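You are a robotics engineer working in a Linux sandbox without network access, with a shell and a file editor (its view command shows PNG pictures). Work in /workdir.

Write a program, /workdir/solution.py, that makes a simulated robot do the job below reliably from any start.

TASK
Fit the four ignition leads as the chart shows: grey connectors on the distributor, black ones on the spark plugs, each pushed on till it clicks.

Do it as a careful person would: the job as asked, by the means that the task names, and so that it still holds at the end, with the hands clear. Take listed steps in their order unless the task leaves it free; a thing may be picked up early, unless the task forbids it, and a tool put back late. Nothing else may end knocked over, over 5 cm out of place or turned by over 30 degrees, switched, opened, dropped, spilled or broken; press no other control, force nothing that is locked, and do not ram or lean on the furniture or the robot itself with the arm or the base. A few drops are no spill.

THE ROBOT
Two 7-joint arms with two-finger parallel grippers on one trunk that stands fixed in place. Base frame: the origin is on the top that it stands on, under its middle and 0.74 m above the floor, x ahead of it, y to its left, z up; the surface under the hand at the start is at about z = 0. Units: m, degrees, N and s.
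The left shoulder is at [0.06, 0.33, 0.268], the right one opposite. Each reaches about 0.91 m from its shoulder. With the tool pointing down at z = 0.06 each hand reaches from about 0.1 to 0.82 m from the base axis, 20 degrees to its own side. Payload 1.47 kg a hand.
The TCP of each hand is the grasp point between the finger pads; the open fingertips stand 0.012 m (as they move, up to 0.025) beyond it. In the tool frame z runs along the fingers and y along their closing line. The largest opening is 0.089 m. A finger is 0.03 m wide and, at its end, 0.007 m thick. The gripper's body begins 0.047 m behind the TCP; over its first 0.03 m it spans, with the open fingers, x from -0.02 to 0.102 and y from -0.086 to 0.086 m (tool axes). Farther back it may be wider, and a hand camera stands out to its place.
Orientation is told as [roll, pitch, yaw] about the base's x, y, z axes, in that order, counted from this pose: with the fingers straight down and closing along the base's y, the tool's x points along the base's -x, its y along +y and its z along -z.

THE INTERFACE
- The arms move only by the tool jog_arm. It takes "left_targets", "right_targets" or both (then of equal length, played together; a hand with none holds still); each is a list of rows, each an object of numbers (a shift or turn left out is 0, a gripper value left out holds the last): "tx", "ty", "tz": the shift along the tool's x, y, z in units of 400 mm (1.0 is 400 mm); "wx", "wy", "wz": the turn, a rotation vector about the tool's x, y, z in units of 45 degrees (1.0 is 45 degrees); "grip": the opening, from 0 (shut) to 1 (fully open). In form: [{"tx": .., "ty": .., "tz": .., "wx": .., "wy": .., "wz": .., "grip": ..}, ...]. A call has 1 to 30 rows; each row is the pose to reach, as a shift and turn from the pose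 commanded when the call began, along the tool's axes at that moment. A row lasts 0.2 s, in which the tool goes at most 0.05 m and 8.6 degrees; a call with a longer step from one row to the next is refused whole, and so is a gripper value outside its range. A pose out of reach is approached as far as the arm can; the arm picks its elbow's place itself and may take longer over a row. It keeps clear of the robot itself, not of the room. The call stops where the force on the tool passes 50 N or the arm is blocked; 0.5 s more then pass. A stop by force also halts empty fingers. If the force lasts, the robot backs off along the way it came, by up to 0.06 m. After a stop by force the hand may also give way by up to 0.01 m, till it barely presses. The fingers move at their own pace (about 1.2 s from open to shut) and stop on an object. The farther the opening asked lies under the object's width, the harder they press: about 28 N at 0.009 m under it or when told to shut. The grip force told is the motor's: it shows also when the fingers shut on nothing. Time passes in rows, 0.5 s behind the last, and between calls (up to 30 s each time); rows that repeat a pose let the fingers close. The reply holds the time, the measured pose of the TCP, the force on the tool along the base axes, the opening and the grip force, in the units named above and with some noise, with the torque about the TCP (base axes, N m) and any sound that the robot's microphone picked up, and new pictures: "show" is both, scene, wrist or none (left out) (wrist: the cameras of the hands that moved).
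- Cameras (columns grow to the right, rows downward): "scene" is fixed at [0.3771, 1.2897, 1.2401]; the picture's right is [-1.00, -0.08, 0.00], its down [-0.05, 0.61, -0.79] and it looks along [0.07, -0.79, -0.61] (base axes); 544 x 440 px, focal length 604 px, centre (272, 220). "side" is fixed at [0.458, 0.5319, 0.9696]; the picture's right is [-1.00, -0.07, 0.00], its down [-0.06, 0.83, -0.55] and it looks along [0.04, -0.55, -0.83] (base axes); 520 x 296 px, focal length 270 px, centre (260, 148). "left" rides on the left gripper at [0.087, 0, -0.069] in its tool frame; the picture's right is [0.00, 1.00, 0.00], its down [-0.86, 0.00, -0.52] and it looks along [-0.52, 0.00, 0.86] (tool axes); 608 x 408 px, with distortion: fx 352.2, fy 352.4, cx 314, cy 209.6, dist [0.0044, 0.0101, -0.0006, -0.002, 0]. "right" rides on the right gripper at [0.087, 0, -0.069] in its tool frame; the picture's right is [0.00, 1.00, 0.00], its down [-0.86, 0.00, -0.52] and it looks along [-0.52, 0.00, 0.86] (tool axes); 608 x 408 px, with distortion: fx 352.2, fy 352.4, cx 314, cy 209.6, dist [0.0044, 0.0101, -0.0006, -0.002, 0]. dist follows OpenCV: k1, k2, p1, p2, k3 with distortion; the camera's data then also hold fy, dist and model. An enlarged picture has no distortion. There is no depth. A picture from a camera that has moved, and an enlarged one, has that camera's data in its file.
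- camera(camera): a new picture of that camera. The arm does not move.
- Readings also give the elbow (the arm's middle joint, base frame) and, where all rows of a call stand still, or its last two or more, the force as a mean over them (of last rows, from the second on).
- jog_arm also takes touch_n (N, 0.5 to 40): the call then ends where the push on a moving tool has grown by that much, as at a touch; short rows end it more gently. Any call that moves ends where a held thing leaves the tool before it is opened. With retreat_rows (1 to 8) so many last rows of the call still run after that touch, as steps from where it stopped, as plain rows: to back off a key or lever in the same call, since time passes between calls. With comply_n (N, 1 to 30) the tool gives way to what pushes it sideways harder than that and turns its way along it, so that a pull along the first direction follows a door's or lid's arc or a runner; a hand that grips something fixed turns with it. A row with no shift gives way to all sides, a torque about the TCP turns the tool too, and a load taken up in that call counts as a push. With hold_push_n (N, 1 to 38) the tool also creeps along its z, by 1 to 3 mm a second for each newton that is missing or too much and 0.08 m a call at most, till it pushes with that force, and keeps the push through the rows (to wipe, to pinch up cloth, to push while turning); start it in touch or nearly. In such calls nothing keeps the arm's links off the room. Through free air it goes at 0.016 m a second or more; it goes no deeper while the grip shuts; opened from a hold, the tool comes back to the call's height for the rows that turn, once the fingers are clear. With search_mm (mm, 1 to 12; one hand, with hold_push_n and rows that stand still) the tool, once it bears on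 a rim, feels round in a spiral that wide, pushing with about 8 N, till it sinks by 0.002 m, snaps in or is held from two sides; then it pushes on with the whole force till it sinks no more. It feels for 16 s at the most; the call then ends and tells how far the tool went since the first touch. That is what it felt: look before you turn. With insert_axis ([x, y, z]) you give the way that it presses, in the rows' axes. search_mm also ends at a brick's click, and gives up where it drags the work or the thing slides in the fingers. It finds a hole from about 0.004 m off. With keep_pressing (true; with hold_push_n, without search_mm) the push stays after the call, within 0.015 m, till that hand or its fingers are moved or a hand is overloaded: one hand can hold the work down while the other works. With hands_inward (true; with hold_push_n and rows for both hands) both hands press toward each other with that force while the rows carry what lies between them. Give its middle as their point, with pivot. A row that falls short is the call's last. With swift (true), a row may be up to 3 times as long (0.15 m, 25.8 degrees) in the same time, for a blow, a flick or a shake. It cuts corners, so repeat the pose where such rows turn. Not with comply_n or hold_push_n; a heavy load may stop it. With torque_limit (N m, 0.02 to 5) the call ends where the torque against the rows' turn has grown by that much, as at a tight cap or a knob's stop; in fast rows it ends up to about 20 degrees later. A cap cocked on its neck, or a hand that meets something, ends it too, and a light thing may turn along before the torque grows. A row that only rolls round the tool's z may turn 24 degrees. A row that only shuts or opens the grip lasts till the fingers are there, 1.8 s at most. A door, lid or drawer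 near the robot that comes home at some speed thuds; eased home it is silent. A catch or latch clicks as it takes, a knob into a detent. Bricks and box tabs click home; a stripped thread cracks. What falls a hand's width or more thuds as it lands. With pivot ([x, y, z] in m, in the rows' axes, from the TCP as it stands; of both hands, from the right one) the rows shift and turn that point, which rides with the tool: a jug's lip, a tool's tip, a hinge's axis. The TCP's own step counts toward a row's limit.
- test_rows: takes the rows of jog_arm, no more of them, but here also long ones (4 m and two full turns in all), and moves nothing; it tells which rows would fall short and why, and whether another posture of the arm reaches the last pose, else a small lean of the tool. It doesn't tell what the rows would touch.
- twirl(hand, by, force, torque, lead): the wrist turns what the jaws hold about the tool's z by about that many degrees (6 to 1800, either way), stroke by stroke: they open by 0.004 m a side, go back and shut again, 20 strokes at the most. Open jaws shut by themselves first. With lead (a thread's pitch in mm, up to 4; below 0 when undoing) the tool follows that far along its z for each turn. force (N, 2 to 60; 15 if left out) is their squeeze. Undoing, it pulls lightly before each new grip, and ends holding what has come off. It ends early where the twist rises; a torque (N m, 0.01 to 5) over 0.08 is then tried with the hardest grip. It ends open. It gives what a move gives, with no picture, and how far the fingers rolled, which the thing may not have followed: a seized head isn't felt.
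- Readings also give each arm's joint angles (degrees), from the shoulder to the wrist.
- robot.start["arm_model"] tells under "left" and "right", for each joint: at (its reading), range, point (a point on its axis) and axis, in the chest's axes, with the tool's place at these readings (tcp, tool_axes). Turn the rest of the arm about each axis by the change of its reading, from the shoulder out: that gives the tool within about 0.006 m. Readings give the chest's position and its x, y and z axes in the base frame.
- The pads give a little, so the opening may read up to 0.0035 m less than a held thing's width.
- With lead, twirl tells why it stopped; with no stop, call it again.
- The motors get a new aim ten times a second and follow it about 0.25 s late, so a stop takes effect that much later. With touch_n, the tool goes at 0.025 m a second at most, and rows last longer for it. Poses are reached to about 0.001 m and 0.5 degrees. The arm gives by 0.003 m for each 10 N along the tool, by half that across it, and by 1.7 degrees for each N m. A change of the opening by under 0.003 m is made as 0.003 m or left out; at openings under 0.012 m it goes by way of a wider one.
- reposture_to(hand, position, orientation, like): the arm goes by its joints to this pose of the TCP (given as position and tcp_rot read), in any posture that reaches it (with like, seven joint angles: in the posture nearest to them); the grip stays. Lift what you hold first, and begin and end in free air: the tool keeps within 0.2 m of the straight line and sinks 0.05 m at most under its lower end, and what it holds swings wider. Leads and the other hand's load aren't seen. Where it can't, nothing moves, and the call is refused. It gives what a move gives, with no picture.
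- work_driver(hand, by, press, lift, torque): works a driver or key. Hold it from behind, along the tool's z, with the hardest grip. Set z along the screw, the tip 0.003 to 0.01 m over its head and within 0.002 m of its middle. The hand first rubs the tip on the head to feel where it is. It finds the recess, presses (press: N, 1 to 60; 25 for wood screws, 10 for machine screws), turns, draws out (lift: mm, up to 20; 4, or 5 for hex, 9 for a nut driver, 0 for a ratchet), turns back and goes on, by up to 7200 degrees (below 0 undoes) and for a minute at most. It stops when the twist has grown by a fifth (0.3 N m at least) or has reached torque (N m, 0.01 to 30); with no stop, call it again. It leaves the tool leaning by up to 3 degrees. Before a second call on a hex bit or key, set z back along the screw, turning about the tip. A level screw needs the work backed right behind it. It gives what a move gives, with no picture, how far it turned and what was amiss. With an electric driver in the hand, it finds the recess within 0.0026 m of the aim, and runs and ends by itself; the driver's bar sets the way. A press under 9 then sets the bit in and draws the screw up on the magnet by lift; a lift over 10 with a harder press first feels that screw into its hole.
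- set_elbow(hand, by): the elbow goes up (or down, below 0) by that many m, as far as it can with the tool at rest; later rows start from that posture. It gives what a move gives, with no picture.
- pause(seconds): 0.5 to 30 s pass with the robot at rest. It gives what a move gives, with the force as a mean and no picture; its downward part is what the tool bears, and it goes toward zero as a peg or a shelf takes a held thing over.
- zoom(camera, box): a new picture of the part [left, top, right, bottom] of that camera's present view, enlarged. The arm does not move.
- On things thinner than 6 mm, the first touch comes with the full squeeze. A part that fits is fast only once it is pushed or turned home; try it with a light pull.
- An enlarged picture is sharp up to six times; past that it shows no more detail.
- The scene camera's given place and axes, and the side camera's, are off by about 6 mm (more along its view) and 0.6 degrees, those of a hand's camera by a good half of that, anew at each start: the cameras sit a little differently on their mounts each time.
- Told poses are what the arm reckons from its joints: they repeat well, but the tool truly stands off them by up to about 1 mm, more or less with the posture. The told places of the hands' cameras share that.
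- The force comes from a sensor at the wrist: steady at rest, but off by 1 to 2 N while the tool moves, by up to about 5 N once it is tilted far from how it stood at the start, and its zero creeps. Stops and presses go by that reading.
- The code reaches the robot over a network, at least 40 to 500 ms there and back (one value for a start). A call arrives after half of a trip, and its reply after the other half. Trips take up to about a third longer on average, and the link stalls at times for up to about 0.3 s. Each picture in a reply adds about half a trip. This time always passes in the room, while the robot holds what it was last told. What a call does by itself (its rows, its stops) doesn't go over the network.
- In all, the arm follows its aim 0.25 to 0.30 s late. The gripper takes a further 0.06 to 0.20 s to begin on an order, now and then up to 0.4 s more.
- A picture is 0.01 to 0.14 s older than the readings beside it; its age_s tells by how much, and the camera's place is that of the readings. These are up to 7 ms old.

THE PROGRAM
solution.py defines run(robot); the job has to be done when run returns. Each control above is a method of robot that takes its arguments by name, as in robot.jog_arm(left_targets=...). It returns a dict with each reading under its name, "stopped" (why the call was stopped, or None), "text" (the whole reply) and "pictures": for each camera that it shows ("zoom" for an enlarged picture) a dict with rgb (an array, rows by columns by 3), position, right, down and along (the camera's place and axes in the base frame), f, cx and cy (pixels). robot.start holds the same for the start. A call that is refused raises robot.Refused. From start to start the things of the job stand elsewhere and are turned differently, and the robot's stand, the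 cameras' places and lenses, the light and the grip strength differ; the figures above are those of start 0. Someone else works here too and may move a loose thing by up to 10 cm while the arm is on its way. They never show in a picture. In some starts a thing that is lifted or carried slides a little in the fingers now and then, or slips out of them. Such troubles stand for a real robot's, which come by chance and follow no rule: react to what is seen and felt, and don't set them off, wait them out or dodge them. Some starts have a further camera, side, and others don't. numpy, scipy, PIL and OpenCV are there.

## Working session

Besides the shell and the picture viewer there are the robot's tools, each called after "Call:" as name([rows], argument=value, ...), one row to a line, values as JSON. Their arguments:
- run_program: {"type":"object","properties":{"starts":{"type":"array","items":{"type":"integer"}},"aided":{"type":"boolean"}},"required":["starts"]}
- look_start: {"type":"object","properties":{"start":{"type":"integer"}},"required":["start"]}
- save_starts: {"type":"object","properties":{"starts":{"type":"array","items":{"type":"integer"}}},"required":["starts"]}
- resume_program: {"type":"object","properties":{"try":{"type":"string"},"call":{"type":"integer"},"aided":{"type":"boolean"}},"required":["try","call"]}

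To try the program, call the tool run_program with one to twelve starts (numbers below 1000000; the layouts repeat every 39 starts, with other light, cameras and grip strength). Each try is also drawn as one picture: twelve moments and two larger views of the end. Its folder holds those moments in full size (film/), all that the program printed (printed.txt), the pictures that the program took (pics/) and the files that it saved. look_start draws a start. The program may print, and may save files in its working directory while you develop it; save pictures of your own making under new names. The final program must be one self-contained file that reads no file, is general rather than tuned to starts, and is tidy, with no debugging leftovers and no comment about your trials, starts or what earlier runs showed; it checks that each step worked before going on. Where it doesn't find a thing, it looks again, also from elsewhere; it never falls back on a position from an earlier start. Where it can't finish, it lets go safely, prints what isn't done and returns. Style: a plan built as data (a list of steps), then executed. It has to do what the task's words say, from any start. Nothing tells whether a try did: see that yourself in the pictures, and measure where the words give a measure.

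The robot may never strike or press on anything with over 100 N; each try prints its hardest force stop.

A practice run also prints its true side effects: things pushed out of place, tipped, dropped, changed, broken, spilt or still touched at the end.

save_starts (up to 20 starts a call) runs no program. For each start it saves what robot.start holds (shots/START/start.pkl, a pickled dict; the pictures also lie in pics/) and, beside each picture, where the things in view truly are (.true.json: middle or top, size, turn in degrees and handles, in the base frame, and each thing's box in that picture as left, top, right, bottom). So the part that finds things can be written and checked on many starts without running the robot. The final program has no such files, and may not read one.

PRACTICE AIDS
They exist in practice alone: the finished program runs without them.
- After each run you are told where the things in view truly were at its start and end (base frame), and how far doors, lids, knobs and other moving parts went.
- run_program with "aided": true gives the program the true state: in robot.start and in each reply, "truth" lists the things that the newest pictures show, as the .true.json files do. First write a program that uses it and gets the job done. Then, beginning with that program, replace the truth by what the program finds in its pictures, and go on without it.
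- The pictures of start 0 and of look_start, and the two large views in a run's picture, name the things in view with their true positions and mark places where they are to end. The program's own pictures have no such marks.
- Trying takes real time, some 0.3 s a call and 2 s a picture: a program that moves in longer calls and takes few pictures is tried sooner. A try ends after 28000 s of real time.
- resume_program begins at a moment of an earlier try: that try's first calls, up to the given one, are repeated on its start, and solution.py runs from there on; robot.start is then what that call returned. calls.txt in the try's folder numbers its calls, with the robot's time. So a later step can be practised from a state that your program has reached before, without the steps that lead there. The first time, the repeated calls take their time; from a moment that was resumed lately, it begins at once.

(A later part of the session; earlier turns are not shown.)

View /workdir/v/a.png

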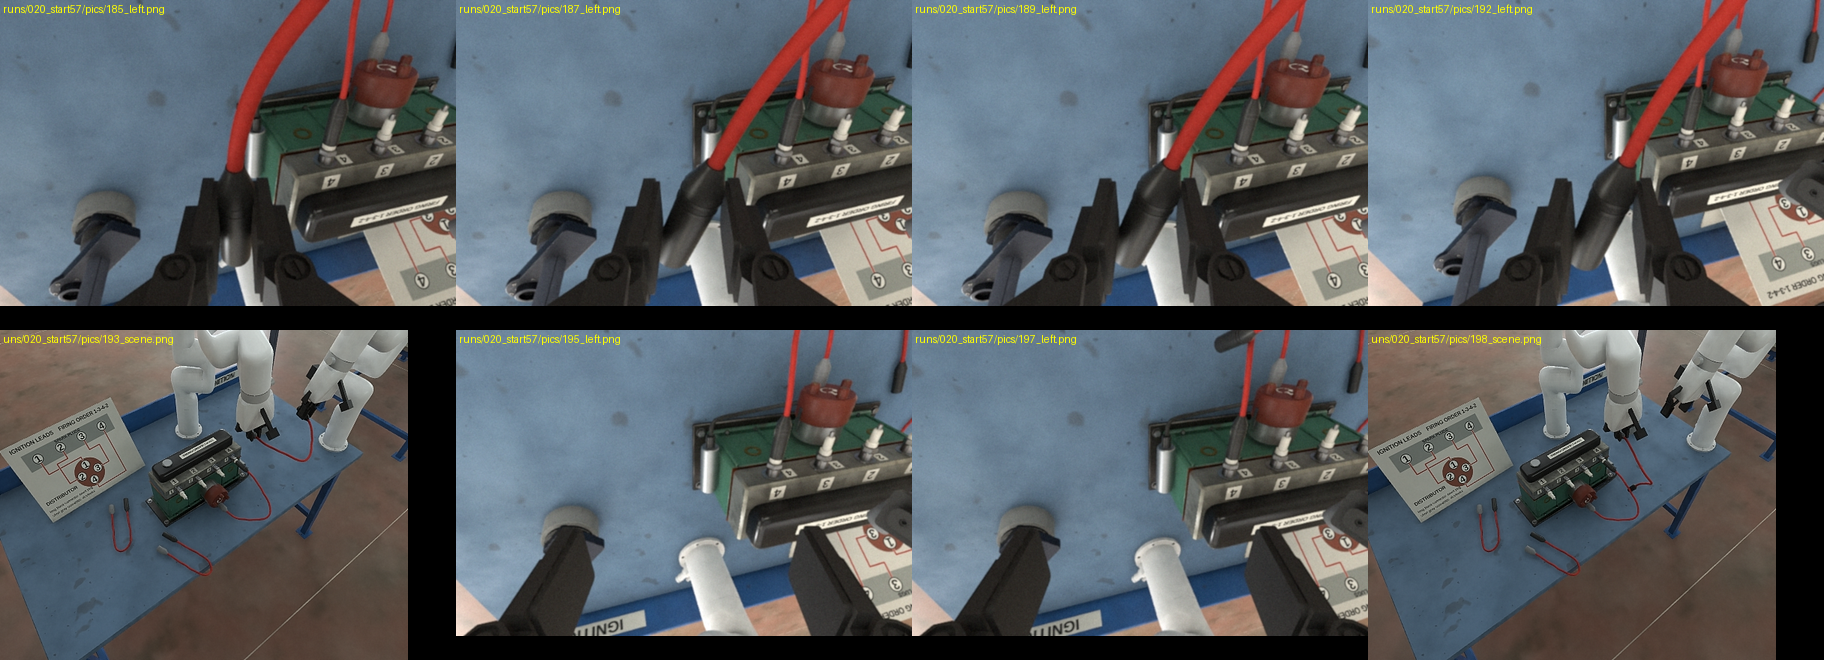

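```bash
cd /workdir && cat parts/10_base.py parts/20_picture.py parts/30_engine.py
```

```text
from collections import namedtuple

import cv2
import numpy as np
from scipy.optimize import least_squares
from scipy.spatial.transform import Rotation

UP = np.array([0.0, 0.0, 1.0])
FULL_OPENING = 0.089
CAMERA_PLACE, CAMERA_SIGHT = np.array([0.087, 0, -0.069]), np.array([-0.517, 0, 0.856])  # in the tool's axes


class Trouble(Exception):
    """A step did not work; the message says what was seen or felt."""


# ---------------------------------------------------------------- geometry

def unit(v):
    return v / np.linalg.norm(v, axis=-1, keepdims=True)


def level(heading):
    """The horizontal unit vector with this heading in degrees."""
    return np.array([np.cos(np.radians(heading)), np.sin(np.radians(heading)), 0.0])


def heading_of(v):
    return np.degrees(np.arctan2(v[1], v[0]))


def pitched(heading, pitch):
    """The unit vector with this heading that rises by `pitch` degrees."""
    return level(heading) * np.cos(np.radians(pitch)) + UP * np.sin(np.radians(pitch))


def turn(axis, degrees):
    return Rotation.from_rotvec(unit(np.asarray(axis, float)) * degrees, degrees=True).as_matrix()


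def turn_between(a, b):
    """The rotation vector, in degrees, that takes the axes a to the axes b."""
    return Rotation.from_matrix(b @ a.T).as_rotvec(degrees=True)


def tool_axes(axis, roll=0.0, tilt=0.0, side=UP):
    """Tool axes for jaws that close across `axis`, with the hand on the given side of it.

    `roll` swings the hand round the axis and `tilt` leans it towards where the axis points.
    """
    z = -unit(side - axis * (side @ axis))
    return turn(axis, roll) @ np.column_stack([axis, np.cross(z, axis), z]) @ turn([0, 1, 0], -tilt)


def part_way(start, end, part):
    spin = Rotation.from_rotvec(turn_between(start[1], end[1]) * part, degrees=True).as_matrix()
    return start[0] + (end[0] - start[0]) * part, spin @ start[1]


def look_pose(target, distance, heading, elevation, roll=0.0):
    """The tool pose whose camera looks down at the target from this heading and elevation."""
    axes = tool_axes(level(heading), roll, 59 - elevation)
    return target - axes @ (CAMERA_PLACE + distance * CAMERA_SIGHT), axes


# ---------------------------------------------------------------- the robot

class Rig:
    """Moves the two hands by absolute poses and keeps the newest readings."""

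    def __init__(self, robot):
        self.robot = robot
        self.reply = robot.start
        self.aim = {hand: self.pose(hand) for hand in ("left", "right")}

    def pose(self, hand):
        angles = Rotation.from_euler("xyz", self.reply[hand + "_tcp_rot"], degrees=True)
        return np.array(self.reply[hand + "_position"]), angles.as_matrix() @ np.diag([-1.0, 1.0, -1.0])

    def force(self, hand):
        return np.array(self.reply[hand + "_wrist_force"])

    def width(self, hand):
        return self.reply[hand + "_gripper_width"]

    def rows(self, hand, poses):
        origin, axes = self.aim[hand]
        rows = []
        for place, towards in poses:
            values = np.r_[axes.T @ (place - origin) / 0.4, axes.T @ turn_between(axes, towards) / 45]
            rows.append(dict(zip(("tx", "ty", "tz", "wx", "wy", "wz"), map(float, values))))
        return rows

    def reaches(self, hand, *route):
        return "every row is in reach" in self.robot.test_rows(**{hand + "_targets": self.rows(hand, route)})["text"]

    def move(self, routes, step=0.035, swing=7.0, settle=0, **options):
        """Takes each hand along its list of poses, leg by leg together. False if it was stopped or fell short."""
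        paths = {hand: [self.aim[hand]] for hand in routes}
        for leg in zip(*routes.values()):
            ways = [(paths[hand][-1], end) for hand, end in zip(routes, leg)]
            count = int(max(max(np.linalg.norm(end[0] - start[0]) / step, np.linalg.norm(turn_between(start[1], end[1])) / swing)
                            for start, end in ways)) + 1
            for hand, way in zip(routes, ways):
                paths[hand] += [part_way(*way, row / count) for row in range(1, count + 1)]
        paths = {hand: path[1:] + path[-1:] * settle for hand, path in paths.items()}
        for first in range(0, len(next(iter(paths.values()))), 24):
            parts = {hand: path[first:first + 24] for hand, path in paths.items()}
            self.reply = self.robot.jog_arm(**{hand + "_targets": self.rows(hand, part) for hand, part in parts.items()}, **options)
            missed = [hand for hand, part in parts.items() if self.reply["stopped"]
                      or "short by" in self.reply["text"] and not self.is_at(hand, *part[-1])]
            self.aim.update({hand: self.pose(hand) if hand in missed else part[-1] for hand, part in parts.items()})
            if missed:
                return False
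        return True

    def is_at(self, hand, place, axes):
        here, towards = self.pose(hand)
        return np.linalg.norm(here - place) < 0.003 and np.linalg.norm(turn_between(towards, axes)) < 1.5

    def unwind(self, hand, place, axes):
        """Goes to a pose in free air by the joints, ending with the elbow up and the wrist mid-range."""
        arm = self.robot.start["arm_model"][hand]
        bearing = heading_of(place - arm["point"][0])
        twist = (heading_of(axes[:, 0]) - bearing + 180) % 360 - 180
        like = [bearing * np.sign(arm["axis"][0][2]), -10, 0, 105, 0, 85, twist * np.sign(arm["axis"][6][2])]
        angles = Rotation.from_matrix(axes @ np.diag([-1.0, 1.0, -1.0])).as_euler("xyz", degrees=True)
        self.reply = self.robot.reposture_to(hand=hand, position=place.tolist(), orientation=angles.tolist(),
                                             like=[float(angle) for angle in like])
        self.aim[hand] = (place, axes) if self.is_at(hand, place, axes) else self.pose(hand)

    def go(self, hand, *route, **options):
        return self.move({hand: route}, **options)

    def shift(self, hand, by, **options):
        place, axes = self.aim[hand]
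        return self.go(hand, (place + by, axes), **options)

    def grip(self, hand, width):
        self.reply = self.robot.jog_arm(**{hand + "_targets": [{"grip": width / FULL_OPENING}]})
        return self.width(hand)


# ---------------------------------------------------------------- pictures

class Picture:
    """A picture freed of distortion, with its camera's place and axes (right, down, along)."""

    def __init__(self, data, mount=np.zeros(6), bench=None):
        self.focal = np.array([data["f"], data.get("fy", data["f"])])
        self.centre = np.array([data["cx"], data["cy"]]) - 0.5
        self.rgb = data["rgb"]
        if "dist" in data:
            lens = np.array([[self.focal[0], 0, data["cx"]], [0, self.focal[1], data["cy"]], [0, 0, 1]])
            self.rgb = cv2.undistort(self.rgb, lens, np.array(data["dist"], float))
        self.told = np.array(data["position"]), np.column_stack([data["right"], data["down"], data["along"]])
        self.remount(mount)
        self.light = np.log(cv2.GaussianBlur(self.rgb.astype(np.float32), (0, 0), 0.8) + 4)
        tones = self.light @ np.array([[1 / 3, 1, -1], [1 / 3, -1, 0], [1 / 3, 0, 1]], np.float32)
        self.bench = bench_tones(tones) if bench is None else bench
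        self.tones = np.moveaxis(tones - self.bench, -1, 0).copy()

    def remount(self, mount):
        """Corrects the told camera by a shift (m) and a turn (rad) in its own axes."""
        place, axes = self.told
        self.place = place + axes @ mount[:3]
        self.axes = axes @ Rotation.from_rotvec(mount[3:]).as_matrix()

    def depth(self, points):
        return (points - self.place) @ self.axes[:, 2]

    def project(self, points):
        local = (points - self.place) @ self.axes
        return local[..., :2] / np.maximum(local[..., 2:], 1e-3) * self.focal + self.centre

    def rays(self, pixels):
        flat = (pixels - self.centre) / self.focal
        return unit(np.concatenate([flat, np.ones_like(flat[..., :1])], -1) @ self.axes.T)

    def on_level(self, pixels, height):
        rays = self.rays(pixels)
        return self.place + rays * (height - self.place[2]) / np.minimum(rays[..., 2:], -1e-3)

    def shows(self, pixels, margin=2):
        return np.all((pixels > margin) & (pixels < np.array(self.rgb.shape[1::-1]) - 1 - margin), axis=-1)


def sample(image, pixels):
    """The image's values at these pixel places; zero outside it."""
    flat = pixels.reshape(-1, 2).astype(np.float32)
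    grid = np.resize(flat, (len(flat) // 1024 + 1, 1024, 2))
    values = cv2.remap(image, grid, None, cv2.INTER_LINEAR)
    return values.reshape(-1, *image.shape[2:])[:len(flat)].reshape(pixels.shape[:-1] + image.shape[2:])


def ramp(values, low, high):
    return np.clip((values - low) / (high - low), 0, 1)


def bench_tones(tones):
    """The bench's brightness, red less green and blue less red: it is the picture's large dull-blue area."""
    tones = tones[tones[..., 0] > 3.6]
    counts, warm, blue = np.histogram2d(tones[:, 1], tones[:, 2], (20, 28), ((-0.4, 0), (0.04, 0.6)))
    row, column = np.unravel_index(np.argmax(cv2.GaussianBlur(counts, (0, 0), 1)), counts.shape)
    near = tones[np.hypot(tones[:, 1] - warm[row] - 0.01, tones[:, 2] - blue[column] - 0.01) < 0.08]
    return np.median(near, 0) if len(near) else np.array([4.7, -0.18, 0.33], np.float32)


# ---------------------------------------------------------------- the engine
# Engine axes: n points out of the side with the plugs, u from plug 1 to plug 4, z up.
# The origin lies on the bench under the middle of the distributor's tower tips.

N, U, Z = np.eye(3)
TOWERS = {1: (0, 0, 0.103), 3: (0, 0.028, 0.075), 4: (0, 0, 0.047), 2: (0, -0.028, 0.075)}
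PLUGS = {number: (-0.04, -0.2 + 0.08 * number, 0.15) for number in (1, 2, 3, 4)}


def oblong(first, second):
    """Points round a rectangle with these half sides, and the outward normal at each."""
    steps = np.linspace(-0.8, 0.8, 9)[:, None]
    sides = [(sign * a, b) for a, b in ((first, second), (second, first)) for sign in (1, -1)]
    return np.vstack([a + steps * b for a, b in sides]), np.repeat([unit(a) for a, _ in sides], len(steps), 0)


def ring(inner, outer):
    angles = np.radians(np.arange(0, 360, 15))[:, None]
    spokes = np.cos(angles) * U + np.sin(angles) * Z
    return np.vstack([spokes * outer, spokes * inner]), np.vstack([spokes, -spokes])


WHITE, BRASS = np.ones(3, np.float32) / 3, np.array([1.5, -1.5, 0], np.float32)
# Flat marks to measure by: middle, the way it faces, outline, and the colour by which it stands out.
MARKS = ([((-0.096, u - 0.025, 0.1537), N, oblong(0.0082 * U, 0.0093 * Z), WHITE) for _, u, _ in PLUGS.values()]
         + [((-0.114, u, 0.172), Z, oblong(0.011 * U, 0.011 * N), WHITE) for _, u, _ in PLUGS.values()]
         + [((-0.0957, u, 0.0845), N, ring(0.009, 0.014), BRASS) for u in (-0.12, 0.12)])


class Frame:
    """The engine's place on the bench."""

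    def __init__(self, x, y, z, heading):
        self.origin, self.heading, self.axes = np.array([x, y, z]), heading, turn(UP, heading)
        self.n, self.u = self.axes[:, 0], self.axes[:, 1]

    def __call__(self, *place):
        return self.origin + np.squeeze(place) @ self.axes.T

    def local(self, points):
        return (points - self.origin) @ self.axes


def patch(n, u, z, facing):
    """A grid of points on a flat piece of the engine, each with the way it faces."""
    spans = [np.linspace(*span, int(np.ptp(span) / 0.025) + 2) if np.ndim(span) else [span] for span in (n, u, z)]
    points = np.stack(np.meshgrid(*spans), -1).reshape(-1, 3)
    return np.hstack([points, np.tile(facing, (len(points), 1))])


SKIN = {
    "green": np.vstack([patch(-0.096, (0.06, 0.155), (0.03, 0.11), N), patch(-0.096, (-0.155, -0.06), (0.03, 0.11), N),
                        patch(-0.21, (-0.155, 0.155), (0.03, 0.11), -N),
                        patch((-0.2, -0.1), -0.165, (0.03, 0.11), -U), patch((-0.2, -0.1), 0.165, (0.09, 0.11), U)]),
    "red": np.vstack([patch((-0.05, -0.02), (-0.02, 0.02), 0.108, Z), patch(-0.013, (-0.02, 0.02), (0.06, 0.09), N)]),
    "dark": np.vstack([patch((-0.182, -0.174), (-0.14, 0.14), 0.212, Z), patch((-0.14, -0.132), (-0.14, 0.14), 0.212, Z)]),
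    "white": np.vstack([patch((-0.16, -0.152), (-0.035, 0.09), 0.215, Z)]
                       + [patch((-0.066, -0.052), u, 0.152, Z) for _, u, _ in PLUGS.values()]),
    "bench": np.vstack([patch((-0.25, -0.24), (-0.2, 0.2), 0, Z), patch((-0.05, -0.04), (0.08, 0.2), 0, Z),
                        patch((-0.05, -0.04), (-0.2, -0.08), 0, Z), patch((-0.24, -0.05), -0.215, 0, Z),
                        patch((-0.24, -0.05), 0.225, 0, Z)]),
}


def skin_maps(picture):
    """How much each pixel looks like each part of the engine, less how much it looks like the bench."""
    bright, warm, blue = picture.tones
    bench = ramp(-np.hypot(warm, blue), -0.2, -0.1)
    plain = ramp(-np.hypot(warm - 0.17, blue + 0.33), -0.3, -0.18)
    maps = {"green": ramp(-warm, 0.1, 0.25) * ramp(-blue - warm, 0.1, 0.25), "red": ramp(warm, 0.6, 0.85),
            "dark": plain * ramp(-bright, 0.3, 0.6), "white": plain * ramp(bright, 0.0, 0.3)}
    return {**{part: values - bench for part, values in maps.items()}, "bench": 0.5 * bench - maps["green"]}


def skin_score(picture, maps, guesses):
    """How well the picture shows the engine's colours, for each guess (x, y, heading)."""
    axes = Rotation.from_rotvec(guesses[:, 2:] * UP, degrees=True).as_matrix().transpose(0, 2, 1)
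    total = 0
    for part, skin in SKIN.items():
        points = (guesses * [1, 1, 0])[:, None] + skin[:, :3] @ axes
        facing = np.sum(skin[:, 3:] @ axes * unit(picture.place - points), -1) > 0.15
        total += (sample(maps[part], picture.project(points)) * facing).sum(1) / np.maximum(facing.sum(1), 0.3 * len(skin))
    return total


def sight_engine(pictures):
    """The engine's rough place by its colours, and the score of that match."""
    views = [(picture, skin_maps(picture)) for picture in pictures]

    def best_of(guesses, count):
        scores = sum(skin_score(picture, maps, guesses) for picture, maps in views) / len(views)
        order = np.argsort(-scores)[:count]
        return guesses[order], scores[order[0]]

    def lattice(*spans):
        return np.stack(np.meshgrid(*spans), -1).reshape(-1, 3)

    guesses, score = best_of(lattice(np.arange(0.15, 0.8, 0.03), np.arange(-0.5, 0.4, 0.03), np.arange(-180, 180, 15)), 30)
    for size in (1, 0.5, 0.25, 0.12):
        steps = lattice(*[np.linspace(-1, 1, 5)] * 3) * [0.02, 0.02, 8] * size
        guesses, score = best_of((guesses[:, None] + steps).reshape(-1, 3), 8)
    return Frame(*guesses[0, :2], 0, guesses[0, 2]), score


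def find_marks(picture, engine, reach):
    """The marks that the picture shows within `reach` pixels of where they should be: (middle, pixel)."""
    found = []
    for middle, facing, (outline, normals), colour in MARKS:
        centre, rim = engine(middle), engine(middle + outline)
        if unit(picture.place - centre) @ engine.axes @ facing < 0.3 or not picture.shows(picture.project(rim), 6).all():
            continue
        tangents = unit(picture.project(rim + 0.001 * np.cross(normals, facing) @ engine.axes.T) - picture.project(rim))
        across, edge, image = 1.2 * tangents[:, ::-1] * [1, -1], picture.project(rim), picture.light @ colour
        across *= np.sign(np.sum(across * (picture.project(rim + 0.001 * normals @ engine.axes.T) - edge), -1))[:, None]
        offset = np.zeros(2)
        for span in (np.arange(-reach, reach + 1), np.linspace(-1, 1, 11)):
            shifts = offset + np.stack(np.meshgrid(span, span), -1).reshape(-1, 1, 2)
            contrast = sample(image, edge - across + shifts) - sample(image, edge + across + shifts)
            best = np.argmax(np.mean(np.sign(contrast) * np.sqrt(np.abs(contrast)), 1))
            offset = shifts[best, 0]
        if np.mean(contrast[best] > 0.5 * max(np.median(contrast[best]), 0.12)) > 0.85:
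            found.append((np.array(middle), picture.project(centre) + offset))
    return found


def adjust(pictures, rough, doubt):
    """The engine's place as one hand reckons it, that hand's true camera mount, and how many marks agree on them."""
    start = np.r_[rough.origin, rough.heading, np.zeros(6)]
    spread = np.array([doubt, doubt, 0.0007, 100 * doubt, 0.002, 0.002, 0.005, 0.004, 0.004, 0.004])

    def placed(values):
        for picture in pictures:
            picture.remount(values[4:])
        return Frame(*values[:4])

    def misses(values):
        engine = placed(values)
        return np.array([picture.project(engine(middle)) - pixel for picture, middle, pixel in seen]).reshape(-1, 2)

    values = start
    for reach in (24, 8, 4):
        seen = [(picture, *mark) for picture in pictures for mark in find_marks(picture, placed(values), reach)]
        values = least_squares(lambda trial: np.r_[misses(trial).ravel() / 0.5, (trial - start) / spread], values,
                               x_scale=spread, loss="soft_l1").x
    return placed(values), values[4:], np.sum(np.linalg.norm(misses(values), axis=1) < 1.5)


# Boxes that the hand has to stay out of: (n, u, z) of two opposite corners.
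SOLIDS = np.array([((-0.225, -0.195, 0), (-0.077, 0.195, 0.014)), ((-0.215, -0.17, 0), (-0.092, 0.17, 0.173)),
                   ((-0.2, -0.16, 0), (-0.125, 0.16, 0.228)), ((-0.19, 0.17, 0), (-0.07, 0.213, 0.09)),
                   ((-0.096, -0.042, 0.033), (0, 0.042, 0.117))]
                  + [((-0.096, u - 0.012, 0.138), (-0.04, u + 0.012, 0.162)) for _, u, _ in PLUGS.values()])


def hand_shape(opening):
    """Points all over the hand, in the tool's axes."""
    half = opening / 2
    fingers = [(x, side * (half + y), z) for x in (-0.015, 0.015) for side in (-1, 1)
               for y, z in ((0.007, 0.025), (0.009, 0.01), (0.016, -0.005), (0.025, -0.02), (0.034, -0.037), (0.034, -0.055))]
    boxes = (((-0.038, 0.038), (-0.058, 0.058), (-0.15, -0.065)), ((-0.065, -0.038), (-0.03, 0.03), (-0.15, -0.1)),
             ((0.07, 0.104), (-0.022, 0.022), (-0.095, -0.055)), ((-0.045, 0.045), (-0.045, 0.045), (-0.3, -0.15)))
    return np.vstack([fingers] + [patch(*box, Z)[:, :3] for box in boxes])


def clears_engine(engine, poses, opening, margin=0.004):
    shape = hand_shape(opening)
    points = engine.local(np.vstack([place + shape @ axes.T for place, axes in poses]))[:, None]
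    return not np.any(np.all((points > SOLIDS[:, 0] - margin) & (points < SOLIDS[:, 1] + margin), axis=2))


def bench_round(engine, pictures):
    """The bench's tones, taken from the bare bench in front of the engine."""
    points = engine(patch((-0.05, 0.06), (-0.15, 0.15), 0, Z)[:, :3])
    tones = [sample(np.dstack(picture.tones), picture.project(points))[picture.shows(picture.project(points), 20)] + picture.bench
             for picture in pictures]
    return np.median(np.vstack(tones), 0)
```

```bash
cd /workdir && cat parts/40_connector.py parts/90_dev.py; cat res.py dev.py lg.sh build.sh
```

```text
# ---------------------------------------------------------------- the connectors

Kind = namedtuple("Kind", "name radius half shoulder brightness")
Connector = namedtuple("Connector", "kind centre axis score")  # the axis points from the mouth to the cable
GREY = Kind("grey", 0.010, 0.020, 0.008, (-0.85, -0.5, 0.5, 0.9))
BLACK = Kind("black", 0.009, 0.030, 0.018, (-9.0, -8.0, -0.35, -0.1))
CABLE_RADIUS = 0.0035
CABLE = Kind("cable", CABLE_RADIUS, None, None, None)
GOOD_MATCH = 0.62
ON_BENCH, IN_SPACE = (0.002 * np.eye(3)[:2], 0.08 * UP[None]), (0.003 * np.eye(3), 0.12 * np.eye(3))  # shifts and swings


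def redness(picture):
    return ramp(picture.tones[1], 0.55, 0.95)


def likeness(picture, kind):
    """How much each pixel looks like this kind of connector."""
    bright, warm, blue = picture.tones
    return (ramp(-np.hypot(warm - 0.2, blue + 0.38), -0.3, -0.16)
            * ramp(bright, *kind.brightness[:2]) * (1 - ramp(bright, *kind.brightness[2:])))


class Matcher:
    """Scores guesses of a connector's centre and axis against pictures.

    Model points are given along the axis, sideways in the picture, towards the camera, and towards
    that side of the mouth's rim which stands out against the background.
    """

    def __init__(self, kind, pictures, held=False):
        self.kind, self.held = kind, held
        self.views = [(picture, likeness(picture, kind), redness(picture)) for picture in pictures]
        half, radius = kind.half, kind.radius

        def girth(s):
            return np.interp(s, [kind.shoulder, half], [radius, 0.004])

        self.body = np.array([(s, 0.5 * side * girth(s), 0.8 * girth(s), 0)
                              for s in np.linspace(0.004 - half, half - 0.004, 7) for side in (-1, 0, 1)])
        self.cable = np.array([(half + s, 0.0015 * side, 0, 0) for s in (0.002, 0.004, 0.008, 0.012) for side in (-1, 1)])
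        self.beside = np.array([(half + s, 0.007 * side, 0, 0) for side in (-1, 1) for s in (0.001, 0.005)])
        # Each outline point comes with the way that leads out of the connector there.
        outline = [((-half, radius * np.cos(a), 0, radius * np.sin(a)), (-1, np.cos(a), 0, np.sin(a)))
                   for a in np.radians(np.linspace(45, 135, 7))]
        outline += [((half, CABLE_RADIUS * np.cos(a), CABLE_RADIUS * np.sin(a), 0), (1, -0.5 * np.cos(a), -1, 0))
                    for a in np.radians([60, 80, 100, 120])]
        if not held:
            outline += [((s, side * girth(s), 0, 0), (0.4 * (s > kind.shoulder), side, 0, 0))
                        for s in np.linspace(0.002 - half, half - 0.003, 9) for side in (-1, 1)]
            outline += [((half + s, side * CABLE_RADIUS, 0, 0), (0, side, 0, 0)) for s in (0.003, 0.007) for side in (-1, 1)]
        self.outline, self.outward = np.array(outline).transpose(1, 0, 2)

    @staticmethod
    def placer(picture, centres, axes):
        sight = unit(picture.place - centres)
        sideways = unit(np.cross(axes, sight))
        facing = np.cross(sideways, axes)
        bases = np.stack([axes, sideways, facing, facing * np.sign(np.sum(axes * sight, -1, keepdims=True))], 1)
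        return lambda points: picture.project(centres[:, None] + points @ bases)

    def rough(self, centres, axes):
        """Whether the body has its colour and the red cable comes out of its end."""
        total = 1
        for picture, like, red in self.views:
            place = self.placer(picture, centres, axes)
            total = total * sample(like, place(self.body[1::3])).mean(1) * sample(red, place(self.cable[::3])).mean(1)
        return total

    def fine(self, centres, axes):
        """The same, and whether the cable is thin and the outline stands out; near 1 for a good match."""
        total = 1
        for picture, like, red in self.views:
            place = self.placer(picture, centres, axes)
            edge = place(self.outline)
            across = 1.3 * unit(place(self.outline + 0.001 * self.outward) - edge + 1e-9)
            step = np.linalg.norm(sample(picture.light, edge - across) - sample(picture.light, edge + across), axis=-1)
            step = np.where(picture.shows(edge, 4), step, 0.15)
            terms = [sample(like, place(self.body)), sample(red, place(self.cable)),
                     1 - sample(red, place(self.beside)) * (0 if self.held else 0.6)]
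            total = total * 1.4 * np.mean(step / (step + 0.25), 1) * np.prod([0.15 + 0.85 * term.mean(1) for term in terms], 0)
        return total ** (1 / len(self.views))

    def refine(self, centre, axis, shifts, swings, cost):
        """Climbs to the best match nearby, shifting and swinging only along the given vectors."""
        chance = np.random.default_rng(0)
        for size in 0.78 ** np.arange(14):
            centres = centre + size * chance.normal(size=(200, len(shifts))) @ shifts
            axes = unit(axis + np.cross(size * chance.normal(size=(200, len(swings))) @ swings, axis))
            best = np.argsort(cost(centres, axes) - self.fine(centres, axes))[:8]
            centre, axis = centres[best].mean(0), unit(axes[best].mean(0))
        return Connector(self.kind, centre, axis, float(self.fine(centre[None], axis[None])[0] - cost(centre, axis)))

    def search(self, exits, axes, shifts, swings, cost, count):
        """Tries each axis at each place where the cable may come out; gives the distinct good matches, best first."""
        if not len(exits):
            return []
        centres = (exits[:, None] - axes * (self.kind.half + 0.001)).reshape(-1, 3)
        axes = np.tile(axes, (len(exits), 1))
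        likely = np.argsort(-self.rough(centres, axes))[:8000]
        centres, axes, found = centres[likely], axes[likely], []
        scores = self.fine(centres, axes) - cost(centres, axes)
        while len(found) < count and scores.max() > 0.25:
            best = np.argmax(scores)
            found.append(self.refine(centres[best], axes[best], shifts, swings, cost))
            scores[np.linalg.norm(centres - centres[best], axis=1) < 0.012] = 0
        return distinct([match for match in found if match.score > GOOD_MATCH])


def distinct(matches):
    matches = sorted(matches, key=lambda match: -match.score)
    return [match for rank, match in enumerate(matches)
            if all(np.linalg.norm(match.centre - other.centre) > 0.016 for other in matches[:rank])]


def no_cost(centres, axes):
    return 0


def cable_ends(picture, kind, stride):
    """Red pixels next to the colour of this kind of connector."""
    near = cv2.dilate(cv2.blur(likeness(picture, kind), (3, 3)), np.ones((9, 9)))
    return np.argwhere((redness(picture) * near)[::stride, ::stride] > 0.4)[:, ::-1] * float(stride)


def find_lying(picture):
    """The connectors that the picture shows lying on the bench."""
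    axes, found = np.array([level(heading) for heading in range(0, 360, 10)]), []
    for kind in (GREY, BLACK):
        exits = picture.on_level(cable_ends(picture, kind, 2), kind.radius)
        found += Matcher(kind, [picture]).search(exits, axes, *ON_BENCH, no_cost, 8)
    return distinct(found)


def find_in_space(pictures, kind, near, reach, lowest=0.0):
    """The connectors of this kind within `reach` of a place, from two or more pictures."""
    first = pictures[0]
    depths = np.linalg.norm(near - first.place) + np.arange(-reach, reach, 0.004)
    exits = (first.place + first.rays(cable_ends(first, kind, 3))[:, None] * depths[:, None]).reshape(-1, 3)
    exits = exits[(np.linalg.norm(exits - near, axis=1) < reach) & (exits[:, 2] > lowest)]
    for picture in pictures[1:]:
        ends = np.zeros(picture.rgb.shape[:2], np.float32)
        ends[tuple(cable_ends(picture, kind, 1).astype(int).T[::-1])] = 1
        exits = exits[sample(ends, picture.project(exits)) > 0.5]
    heights = np.linspace(-0.997, 0.997, 300)
    axes = np.array([np.sqrt(1 - z * z) * level(137.5 * index) + z * UP for index, z in enumerate(heights)])
    return Matcher(kind, pictures).search(exits[::len(exits) // 1500 + 1], axes, *IN_SPACE, no_cost, 5)


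def find_held(picture, expected, tool):
    """Where a connector sits between the fingers now; it can only have slid or swung in their plane."""
    def cost(centres, axes):
        slid, swung = np.sum((centres - expected.centre) ** 2, -1), np.sum((axes - expected.axis) ** 2, -1)
        return 0.06 * np.log1p(slid / 0.003 ** 2 + swung / 0.1 ** 2)

    matcher = Matcher(expected.kind, [picture], held=True)
    sight = unit(expected.centre - picture.place)
    across, pivot = np.cross(sight, tool[:, 1]), tool[:, 1]
    offsets, swings = (grid.reshape(-1, 1) for grid in np.meshgrid(np.arange(-0.015, 0.015, 0.0004), np.arange(-45, 45, 1.0)))
    centres = expected.centre + offsets * across
    axes = Rotation.from_rotvec(swings * pivot, degrees=True).apply(expected.axis)
    best = np.argmax(matcher.fine(centres, axes) - cost(centres, axes))
    return matcher.refine(centres[best], axes[best], 0.0005 * across[None], 0.02 * pivot[None], cost)


def trace_cable(picture, connector, length):
    """Points, 5 mm apart, along the cable that leaves a lying connector."""
    red, heading = redness(picture), heading_of(connector.axis)
    points = [(connector.centre + connector.axis * connector.kind.half) * [1, 1, 0] + CABLE_RADIUS * UP]
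    ahead = np.array([(s, side, 0) for s in (0.005, 0.01, 0.015) for side in (-0.002, 0, 0.002)])
    for _ in range(int(length / 0.005)):
        bends = np.arange(-30, 31, 3)
        scores = [sample(red, picture.project(points[-1] + ahead @ turn(UP, heading + bend).T)).mean() - abs(bend) / 400
                  for bend in bends]
        if max(scores) < 0.4:
            break
        heading += bends[np.argmax(scores)]
        points.append(points[-1] + 0.005 * level(heading))
    return np.array(points)


def clutter(picture):
    """How unlike the bare bench each pixel is."""
    bright, warm, blue = picture.tones
    return np.maximum(ramp(np.hypot(warm, blue), 0.24, 0.34), ramp(-bright, 0.8, 1.0))


def room_beside(picture, mess, spot):
    """How much bare bench there is for a finger on the tighter side of a lying connector or piece of cable."""
    gaps = np.arange(0.003, 0.02, 0.001)
    sideways = unit(np.cross(spot.axis, UP))
    points = (spot.centre + np.linspace(-0.015, 0.017, 9)[:, None, None, None] * spot.axis
              + np.array([-1, 1])[:, None, None] * (spot.kind.radius + gaps)[:, None] * sideways)
    pixels = picture.project(points)
    taken = np.any((sample(mess, pixels) > 0.5) | ~picture.shows(pixels, 8), axis=(0, 1))
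    return gaps[np.argmax(taken)] if taken.any() else gaps[-1]


# ======== DEV ONLY
import json as _json, pickle as _pickle
np.set_printoptions(precision=3,suppress=True,linewidth=200)
_D=dict(n=0,truth=[],f=None,pics=[],job=None,clock=0,snaps={})
def _snap(j): return dict(holds={h:(c.kind.name,c.centre,c.axis) for h,c in j.holds.items()},fitted=[(k.name,n) for k,n in j.fitted],aim=dict(j.rig.aim))
def _log(*a):
    if _D['f'] is None: _D['f']=open('log.txt','w')
    _D['f'].write(f"[{_D['n']} {_D['clock']:.0f}s] "+' '.join(map(str,a))+'\n'); _D['f'].flush()
def _taxis(t): return level(t['yaw']-90)*np.sin(np.radians(t['tilt']))+UP*np.cos(np.radians(t['tilt']))
def _err(m,tool=None):
    if m is None: return 'none'
    T=[t for t in _D['truth'] if 'conn' in t['name'] and m.kind.name in t['name']]
    s=f"{m.kind.name} {m.score:.2f} at {_D['job'].rough.local(m.centre)}"
    if not T: return s
    t=min(T,key=lambda t:np.linalg.norm(t['centre']-m.centre)); d=(m.centre-t['centre'])*1000; a=_taxis(t); a=a*np.sign(a@m.axis)
    s+=f" err {np.linalg.norm(d):.1f}mm {np.degrees(np.arccos(min(1,a@m.axis))):.1f}deg"
    mouth=d-1000*m.kind.half*(m.axis-a)
    return s+f" mouth along {mouth@a:.1f} across {np.linalg.norm(mouth-a*(mouth@a)):.1f} z {mouth[2]:.1f}"
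class _Spy:
    def __init__(s,r): s.r=r; s.start=r.start; s.Refused=r.Refused
    def __getattr__(s,k):
        f=getattr(s.r,k)
        def g(**kw):
            if _D['job']: _D['snaps'][_D['n']]=_snap(_D['job'])
            _D['n']+=1
            try: r=f(**kw)
            except s.Refused as e: _log('REFUSED',k,e); raise
            _D['clock']=r.get('clock',_D['clock'])
            if r.get('pictures'): _D['truth']=r.get('truth') or []; _D['pics'].append((_D['n'],kw,_D['truth'],{h:(r.get(h+'_position'),r.get(h+'_tcp_rot')) for h in OTHER}))
            L=[l[:150] for l in r['text'].split('\n') if 'short by' in l or 'heard' in l]
            if k=='test_rows': L=[l[:100] for l in L]
            if r.get('stopped') or L: _log('   ',k,r.get('stopped'),L[:2],*([r.get(h+'_joint angles') for h in OTHER] if 'short by' in r['text'] and k=='jog_arm' else []))
            return r
        return g
def _wrap(name,after):
    f=getattr(Job,name); static=isinstance(Job.__dict__[name],staticmethod)
    def g(self,*a,**k):
        try: out=f(*a,**k) if static else f(self,*a,**k)
        except Trouble as e: _log(name,'TROUBLE',e); raise
        after(self,out,*a); return out
    setattr(Job,name,g)
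_hs=lambda j,h:f"{h} hold {j.holds[h].centre*1000} pitch {np.degrees(np.arctan2(-j.holds[h].axis[2],j.holds[h].axis[0])):.1f} w {j.rig.width(h)}"
_wrap('survey',lambda j,o,h,*a:_log('survey',h,j.engines[h].origin,round(j.engines[h].heading,2),j.optics[h]))
_wrap('first_feasible',lambda j,o,gs:_log('grasp',len(gs),o and (round(o.cost,2),o.hand,o.roll,round(o.opening,4),_err(o.spot))))
_wrap('confirm',lambda j,o,*a:_log('confirm',_err(o)))
_wrap('close_on',lambda j,o,h,*a:_log('closed',_hs(j,h)))
_wrap('see_hanging',lambda j,o,h,s,*a:_log('hanging',_err(o),'off',(o.centre-s)*1000,'axis',o.axis))
_wrap('measure_hold',lambda j,o,h:_log('inhand',f'moved {o*1000:.1f}',_hs(j,h),_err(j.held(h))))
for _n in('pick','take','present','side_by_side','plug_in','park','unplug_grey','regrip'): _wrap(_n,lambda *a:None)
_wrap('let_go',lambda j,o,h,*a:_log('let go',h))
_wrap('present',lambda j,o,h,*a:_log('presented',h,j.rig.reply[h+'_joint angles']))
_wrap('sight',lambda j,o,k,*a:_log('sight',k.name,{n:c and (round(float(c.score),2),round(float((c.centre-j.seat(k,n).centre)@c.axis*1000),1)) for n,c in o.items()}))
_push=Job.push
def _dev_push(j,hand,touching,outward,patient):
    go=j.rig.go; L=[]; F=[]
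    def spy(*a,**k):
        o=go(*a,**k); f=j.rig.force(hand)-(F[0] if F else 0)
        if not F: F.append(f0[0] if f0 else j.rig.force(hand)); f=f-F[0]
        if f@outward>3: L.append(f"{(touching[0]-j.rig.pose(hand)[0])@outward*1000:.1f}:{f@outward:.0f},{f@j.rough.u:.0f},{f[2]:.0f}")
        return o
    f0=[]; jg=j.go
    def spy2(*a,**k): jg(*a,**k); f0.append(j.rig.force(hand))
    j.rig.go=spy; j.go=spy2
    try: o=_push(j,hand,touching,outward,patient)
    finally: del j.rig.go, j.go
    _log('PUSH',hand,o,' '.join(L)); return o
Job.push=_dev_push
_init=Job.__init__
def _dev_init(j,r): _init(j,r); _D['job']=j
Job.__init__=_dev_init
_run=run
def print(*a): _log('PRINT',*a); _D['last']=a; _D['np']=_D.get('np',0)+1
def run(robot):
    import builtins
    try: _run(_Spy(robot))
    finally:
        j=_D['job']; builtins.print(str(_D.get('last'))[:90],_D.get('np',0)-1)
        _pickle.dump(dict(snaps=_D['snaps'],arm=robot.start.get('arm_model'),pics=_D['pics'],optics=j.optics,engines={h:(*e.origin,e.heading) for h,e in j.engines.items()}),open('dev.pkl','wb'))

def _restore(robot,S):
    K={k.name:k for k in (GREY,BLACK,CABLE)}; spy=_Spy(robot); spy.start=dict(robot.start,arm_model=S['arm']); _D['n']=S['n']
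    if 'left_position' not in spy.start: spy.start.update(robot.pause(seconds=.5)); _D['n']+=1
    j=Job(spy); j.optics=S['optics']; j.engines={h:Frame(*v) for h,v in S['engines'].items()}; j.rough=j.engines['right']
    if S.get('snap'):
        j.holds={h:Connector(K[k],c,a,1) for h,(k,c,a) in S['snap']['holds'].items()}; j.fitted={(K[k],n) for k,n in S['snap']['fitted']}; j.rig.aim=S['snap']['aim']
    return j
def _steps(j,plan):
    for name,action,arguments in plan:
        for j.attempt in range(ATTEMPTS):
            try: action(j,*arguments); break
            except (Trouble,j.robot.Refused) as t: print(name,t)
        else: return print('Not done',name)
    print('done')
import sys,pickle,glob,base64,os
run,n,script=sys.argv[1],int(sys.argv[2]),sys.argv[3]
D=pickle.load(open(f'runs/{run}/dev.pkl','rb'))
S=dict(n=n,optics=D['optics'],engines=D['engines'],snap=D.get('snaps',{}).get(n),arm=D.get('arm') or pickle.load(open('shots/0/start.pkl','rb'))['arm_model'])
src=''.join(open(f).read() for f in sorted(glob.glob('parts/*.py')))+open(script).read()+f'''
_entry=run
def _run(robot):
    import base64
    exp(_restore(robot.r,_pickle.loads(base64.b64decode({base64.b64encode(pickle.dumps(S))!r}))))
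'''
open('solution.py','w').write(src); compile(src,'s','exec')
import glob,json,sys,os,time
from PIL import Image
for f in sorted(glob.glob('/workdir/parts/[1-5]*.py')): exec(open(f).read())
np.set_printoptions(precision=3,suppress=True,linewidth=170)
def npz(path):
    d=np.load(path,allow_pickle=True); return {k:(d[k] if d[k].ndim else d[k].item()) for k in d.files}
def taxis(t): return level(t['yaw']-90)*np.sin(np.radians(t['tilt']))+UP*np.cos(np.radians(t['tilt']))
def grid(ims,cols,out='v/a.png'):
    H=max(i.shape[0] for i in ims);W=max(i.shape[1] for i in ims)
    ims=[np.pad(i if i.ndim==3 else np.dstack([i]*3),((0,H-i.shape[0]),(0,W-i.shape[1]),(0,0))) for i in ims]
    while len(ims)%cols: ims.append(ims[0]*0)
    Image.fromarray(np.vstack([np.hstack(ims[k:k+cols]) for k in range(0,len(ims),cols)]).astype(np.uint8)).save(out)
RUNS=sorted(glob.glob('/workdir/runs/017_*'))
import pickle
class Run:
    def __init__(s,pat):
        s.d=sorted(glob.glob('/workdir/runs/'+pat))[-1]; s.D=pickle.load(open(s.d+'/dev.pkl','rb')); s.P={p[0]:p for p in s.D['pics']}
        s.E={h:Frame(*v) for h,v in s.D['engines'].items()}
    def pic(s,n):
        F=sorted((f for f in glob.glob(s.d+'/pics/*.png') if '/000_' not in f),key=lambda f:int(os.path.basename(f).split('_')[0])); f=F[sorted(s.P).index(n)]; c=json.load(open(f[:-3]+'json')); c['rgb']=np.array(Image.open(f).convert('RGB'))
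        return Picture(c,*s.D['optics'].get(f.split('_')[-1][:-4],()))
    def truth(s,n,kind=''): return [t for t in s.P[n][2] if 'conn' in t['name'] and kind in t['name']]
    def pose(s,n,h):
        p,A=s.pic(n).told; al=unit(CAMERA_SIGHT); C=np.column_stack([[0,1,0],np.cross(al,[0,1,0]),al]); ax=A@C.T; return p-ax@CAMERA_PLACE,ax
def draw(p,m,held=False,half=70,k=3,im=None):
    M=Matcher(m.kind,[p],held); q=M.placer(p,m.centre[None],m.axis[None])(M.outline)[0]; c=p.project(m.centre).round().astype(int)
    o=cv2.getRectSubPix(p.rgb,(2*half+1,2*half+1),(float(c[0]),float(c[1]))); o=cv2.resize((255*(o/255.)**.7).astype(np.uint8),None,fx=k,fy=k,interpolation=cv2.INTER_CUBIC)
    for x in (q-c+half+.5)*k-.5: cv2.circle(o,tuple(x.round().astype(int)),1,(0,255,0),-1)
    return o
#!/bin/bash
# lg.sh run [from [to]]
awk -v a=${2:-0} -v b=${3:-99999} '{n=substr($1,2)+0; if(n>=a&&n<=b)print}' runs/$1/log.txt | grep -v "'heard: snap'\]$" | sed -e 's/mouth along.* z [-0-9.]*//' -e 's/np.float64//g' | cut -c1-${W:-190}
#!/bin/bash
# build.sh [final]
if [ "$1" = final ]; then cat parts/[0-8]*.py > solution.py; else cat parts/*.py > solution.py; fi
python -c "import ast;ast.parse(open('solution.py').read())"
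```

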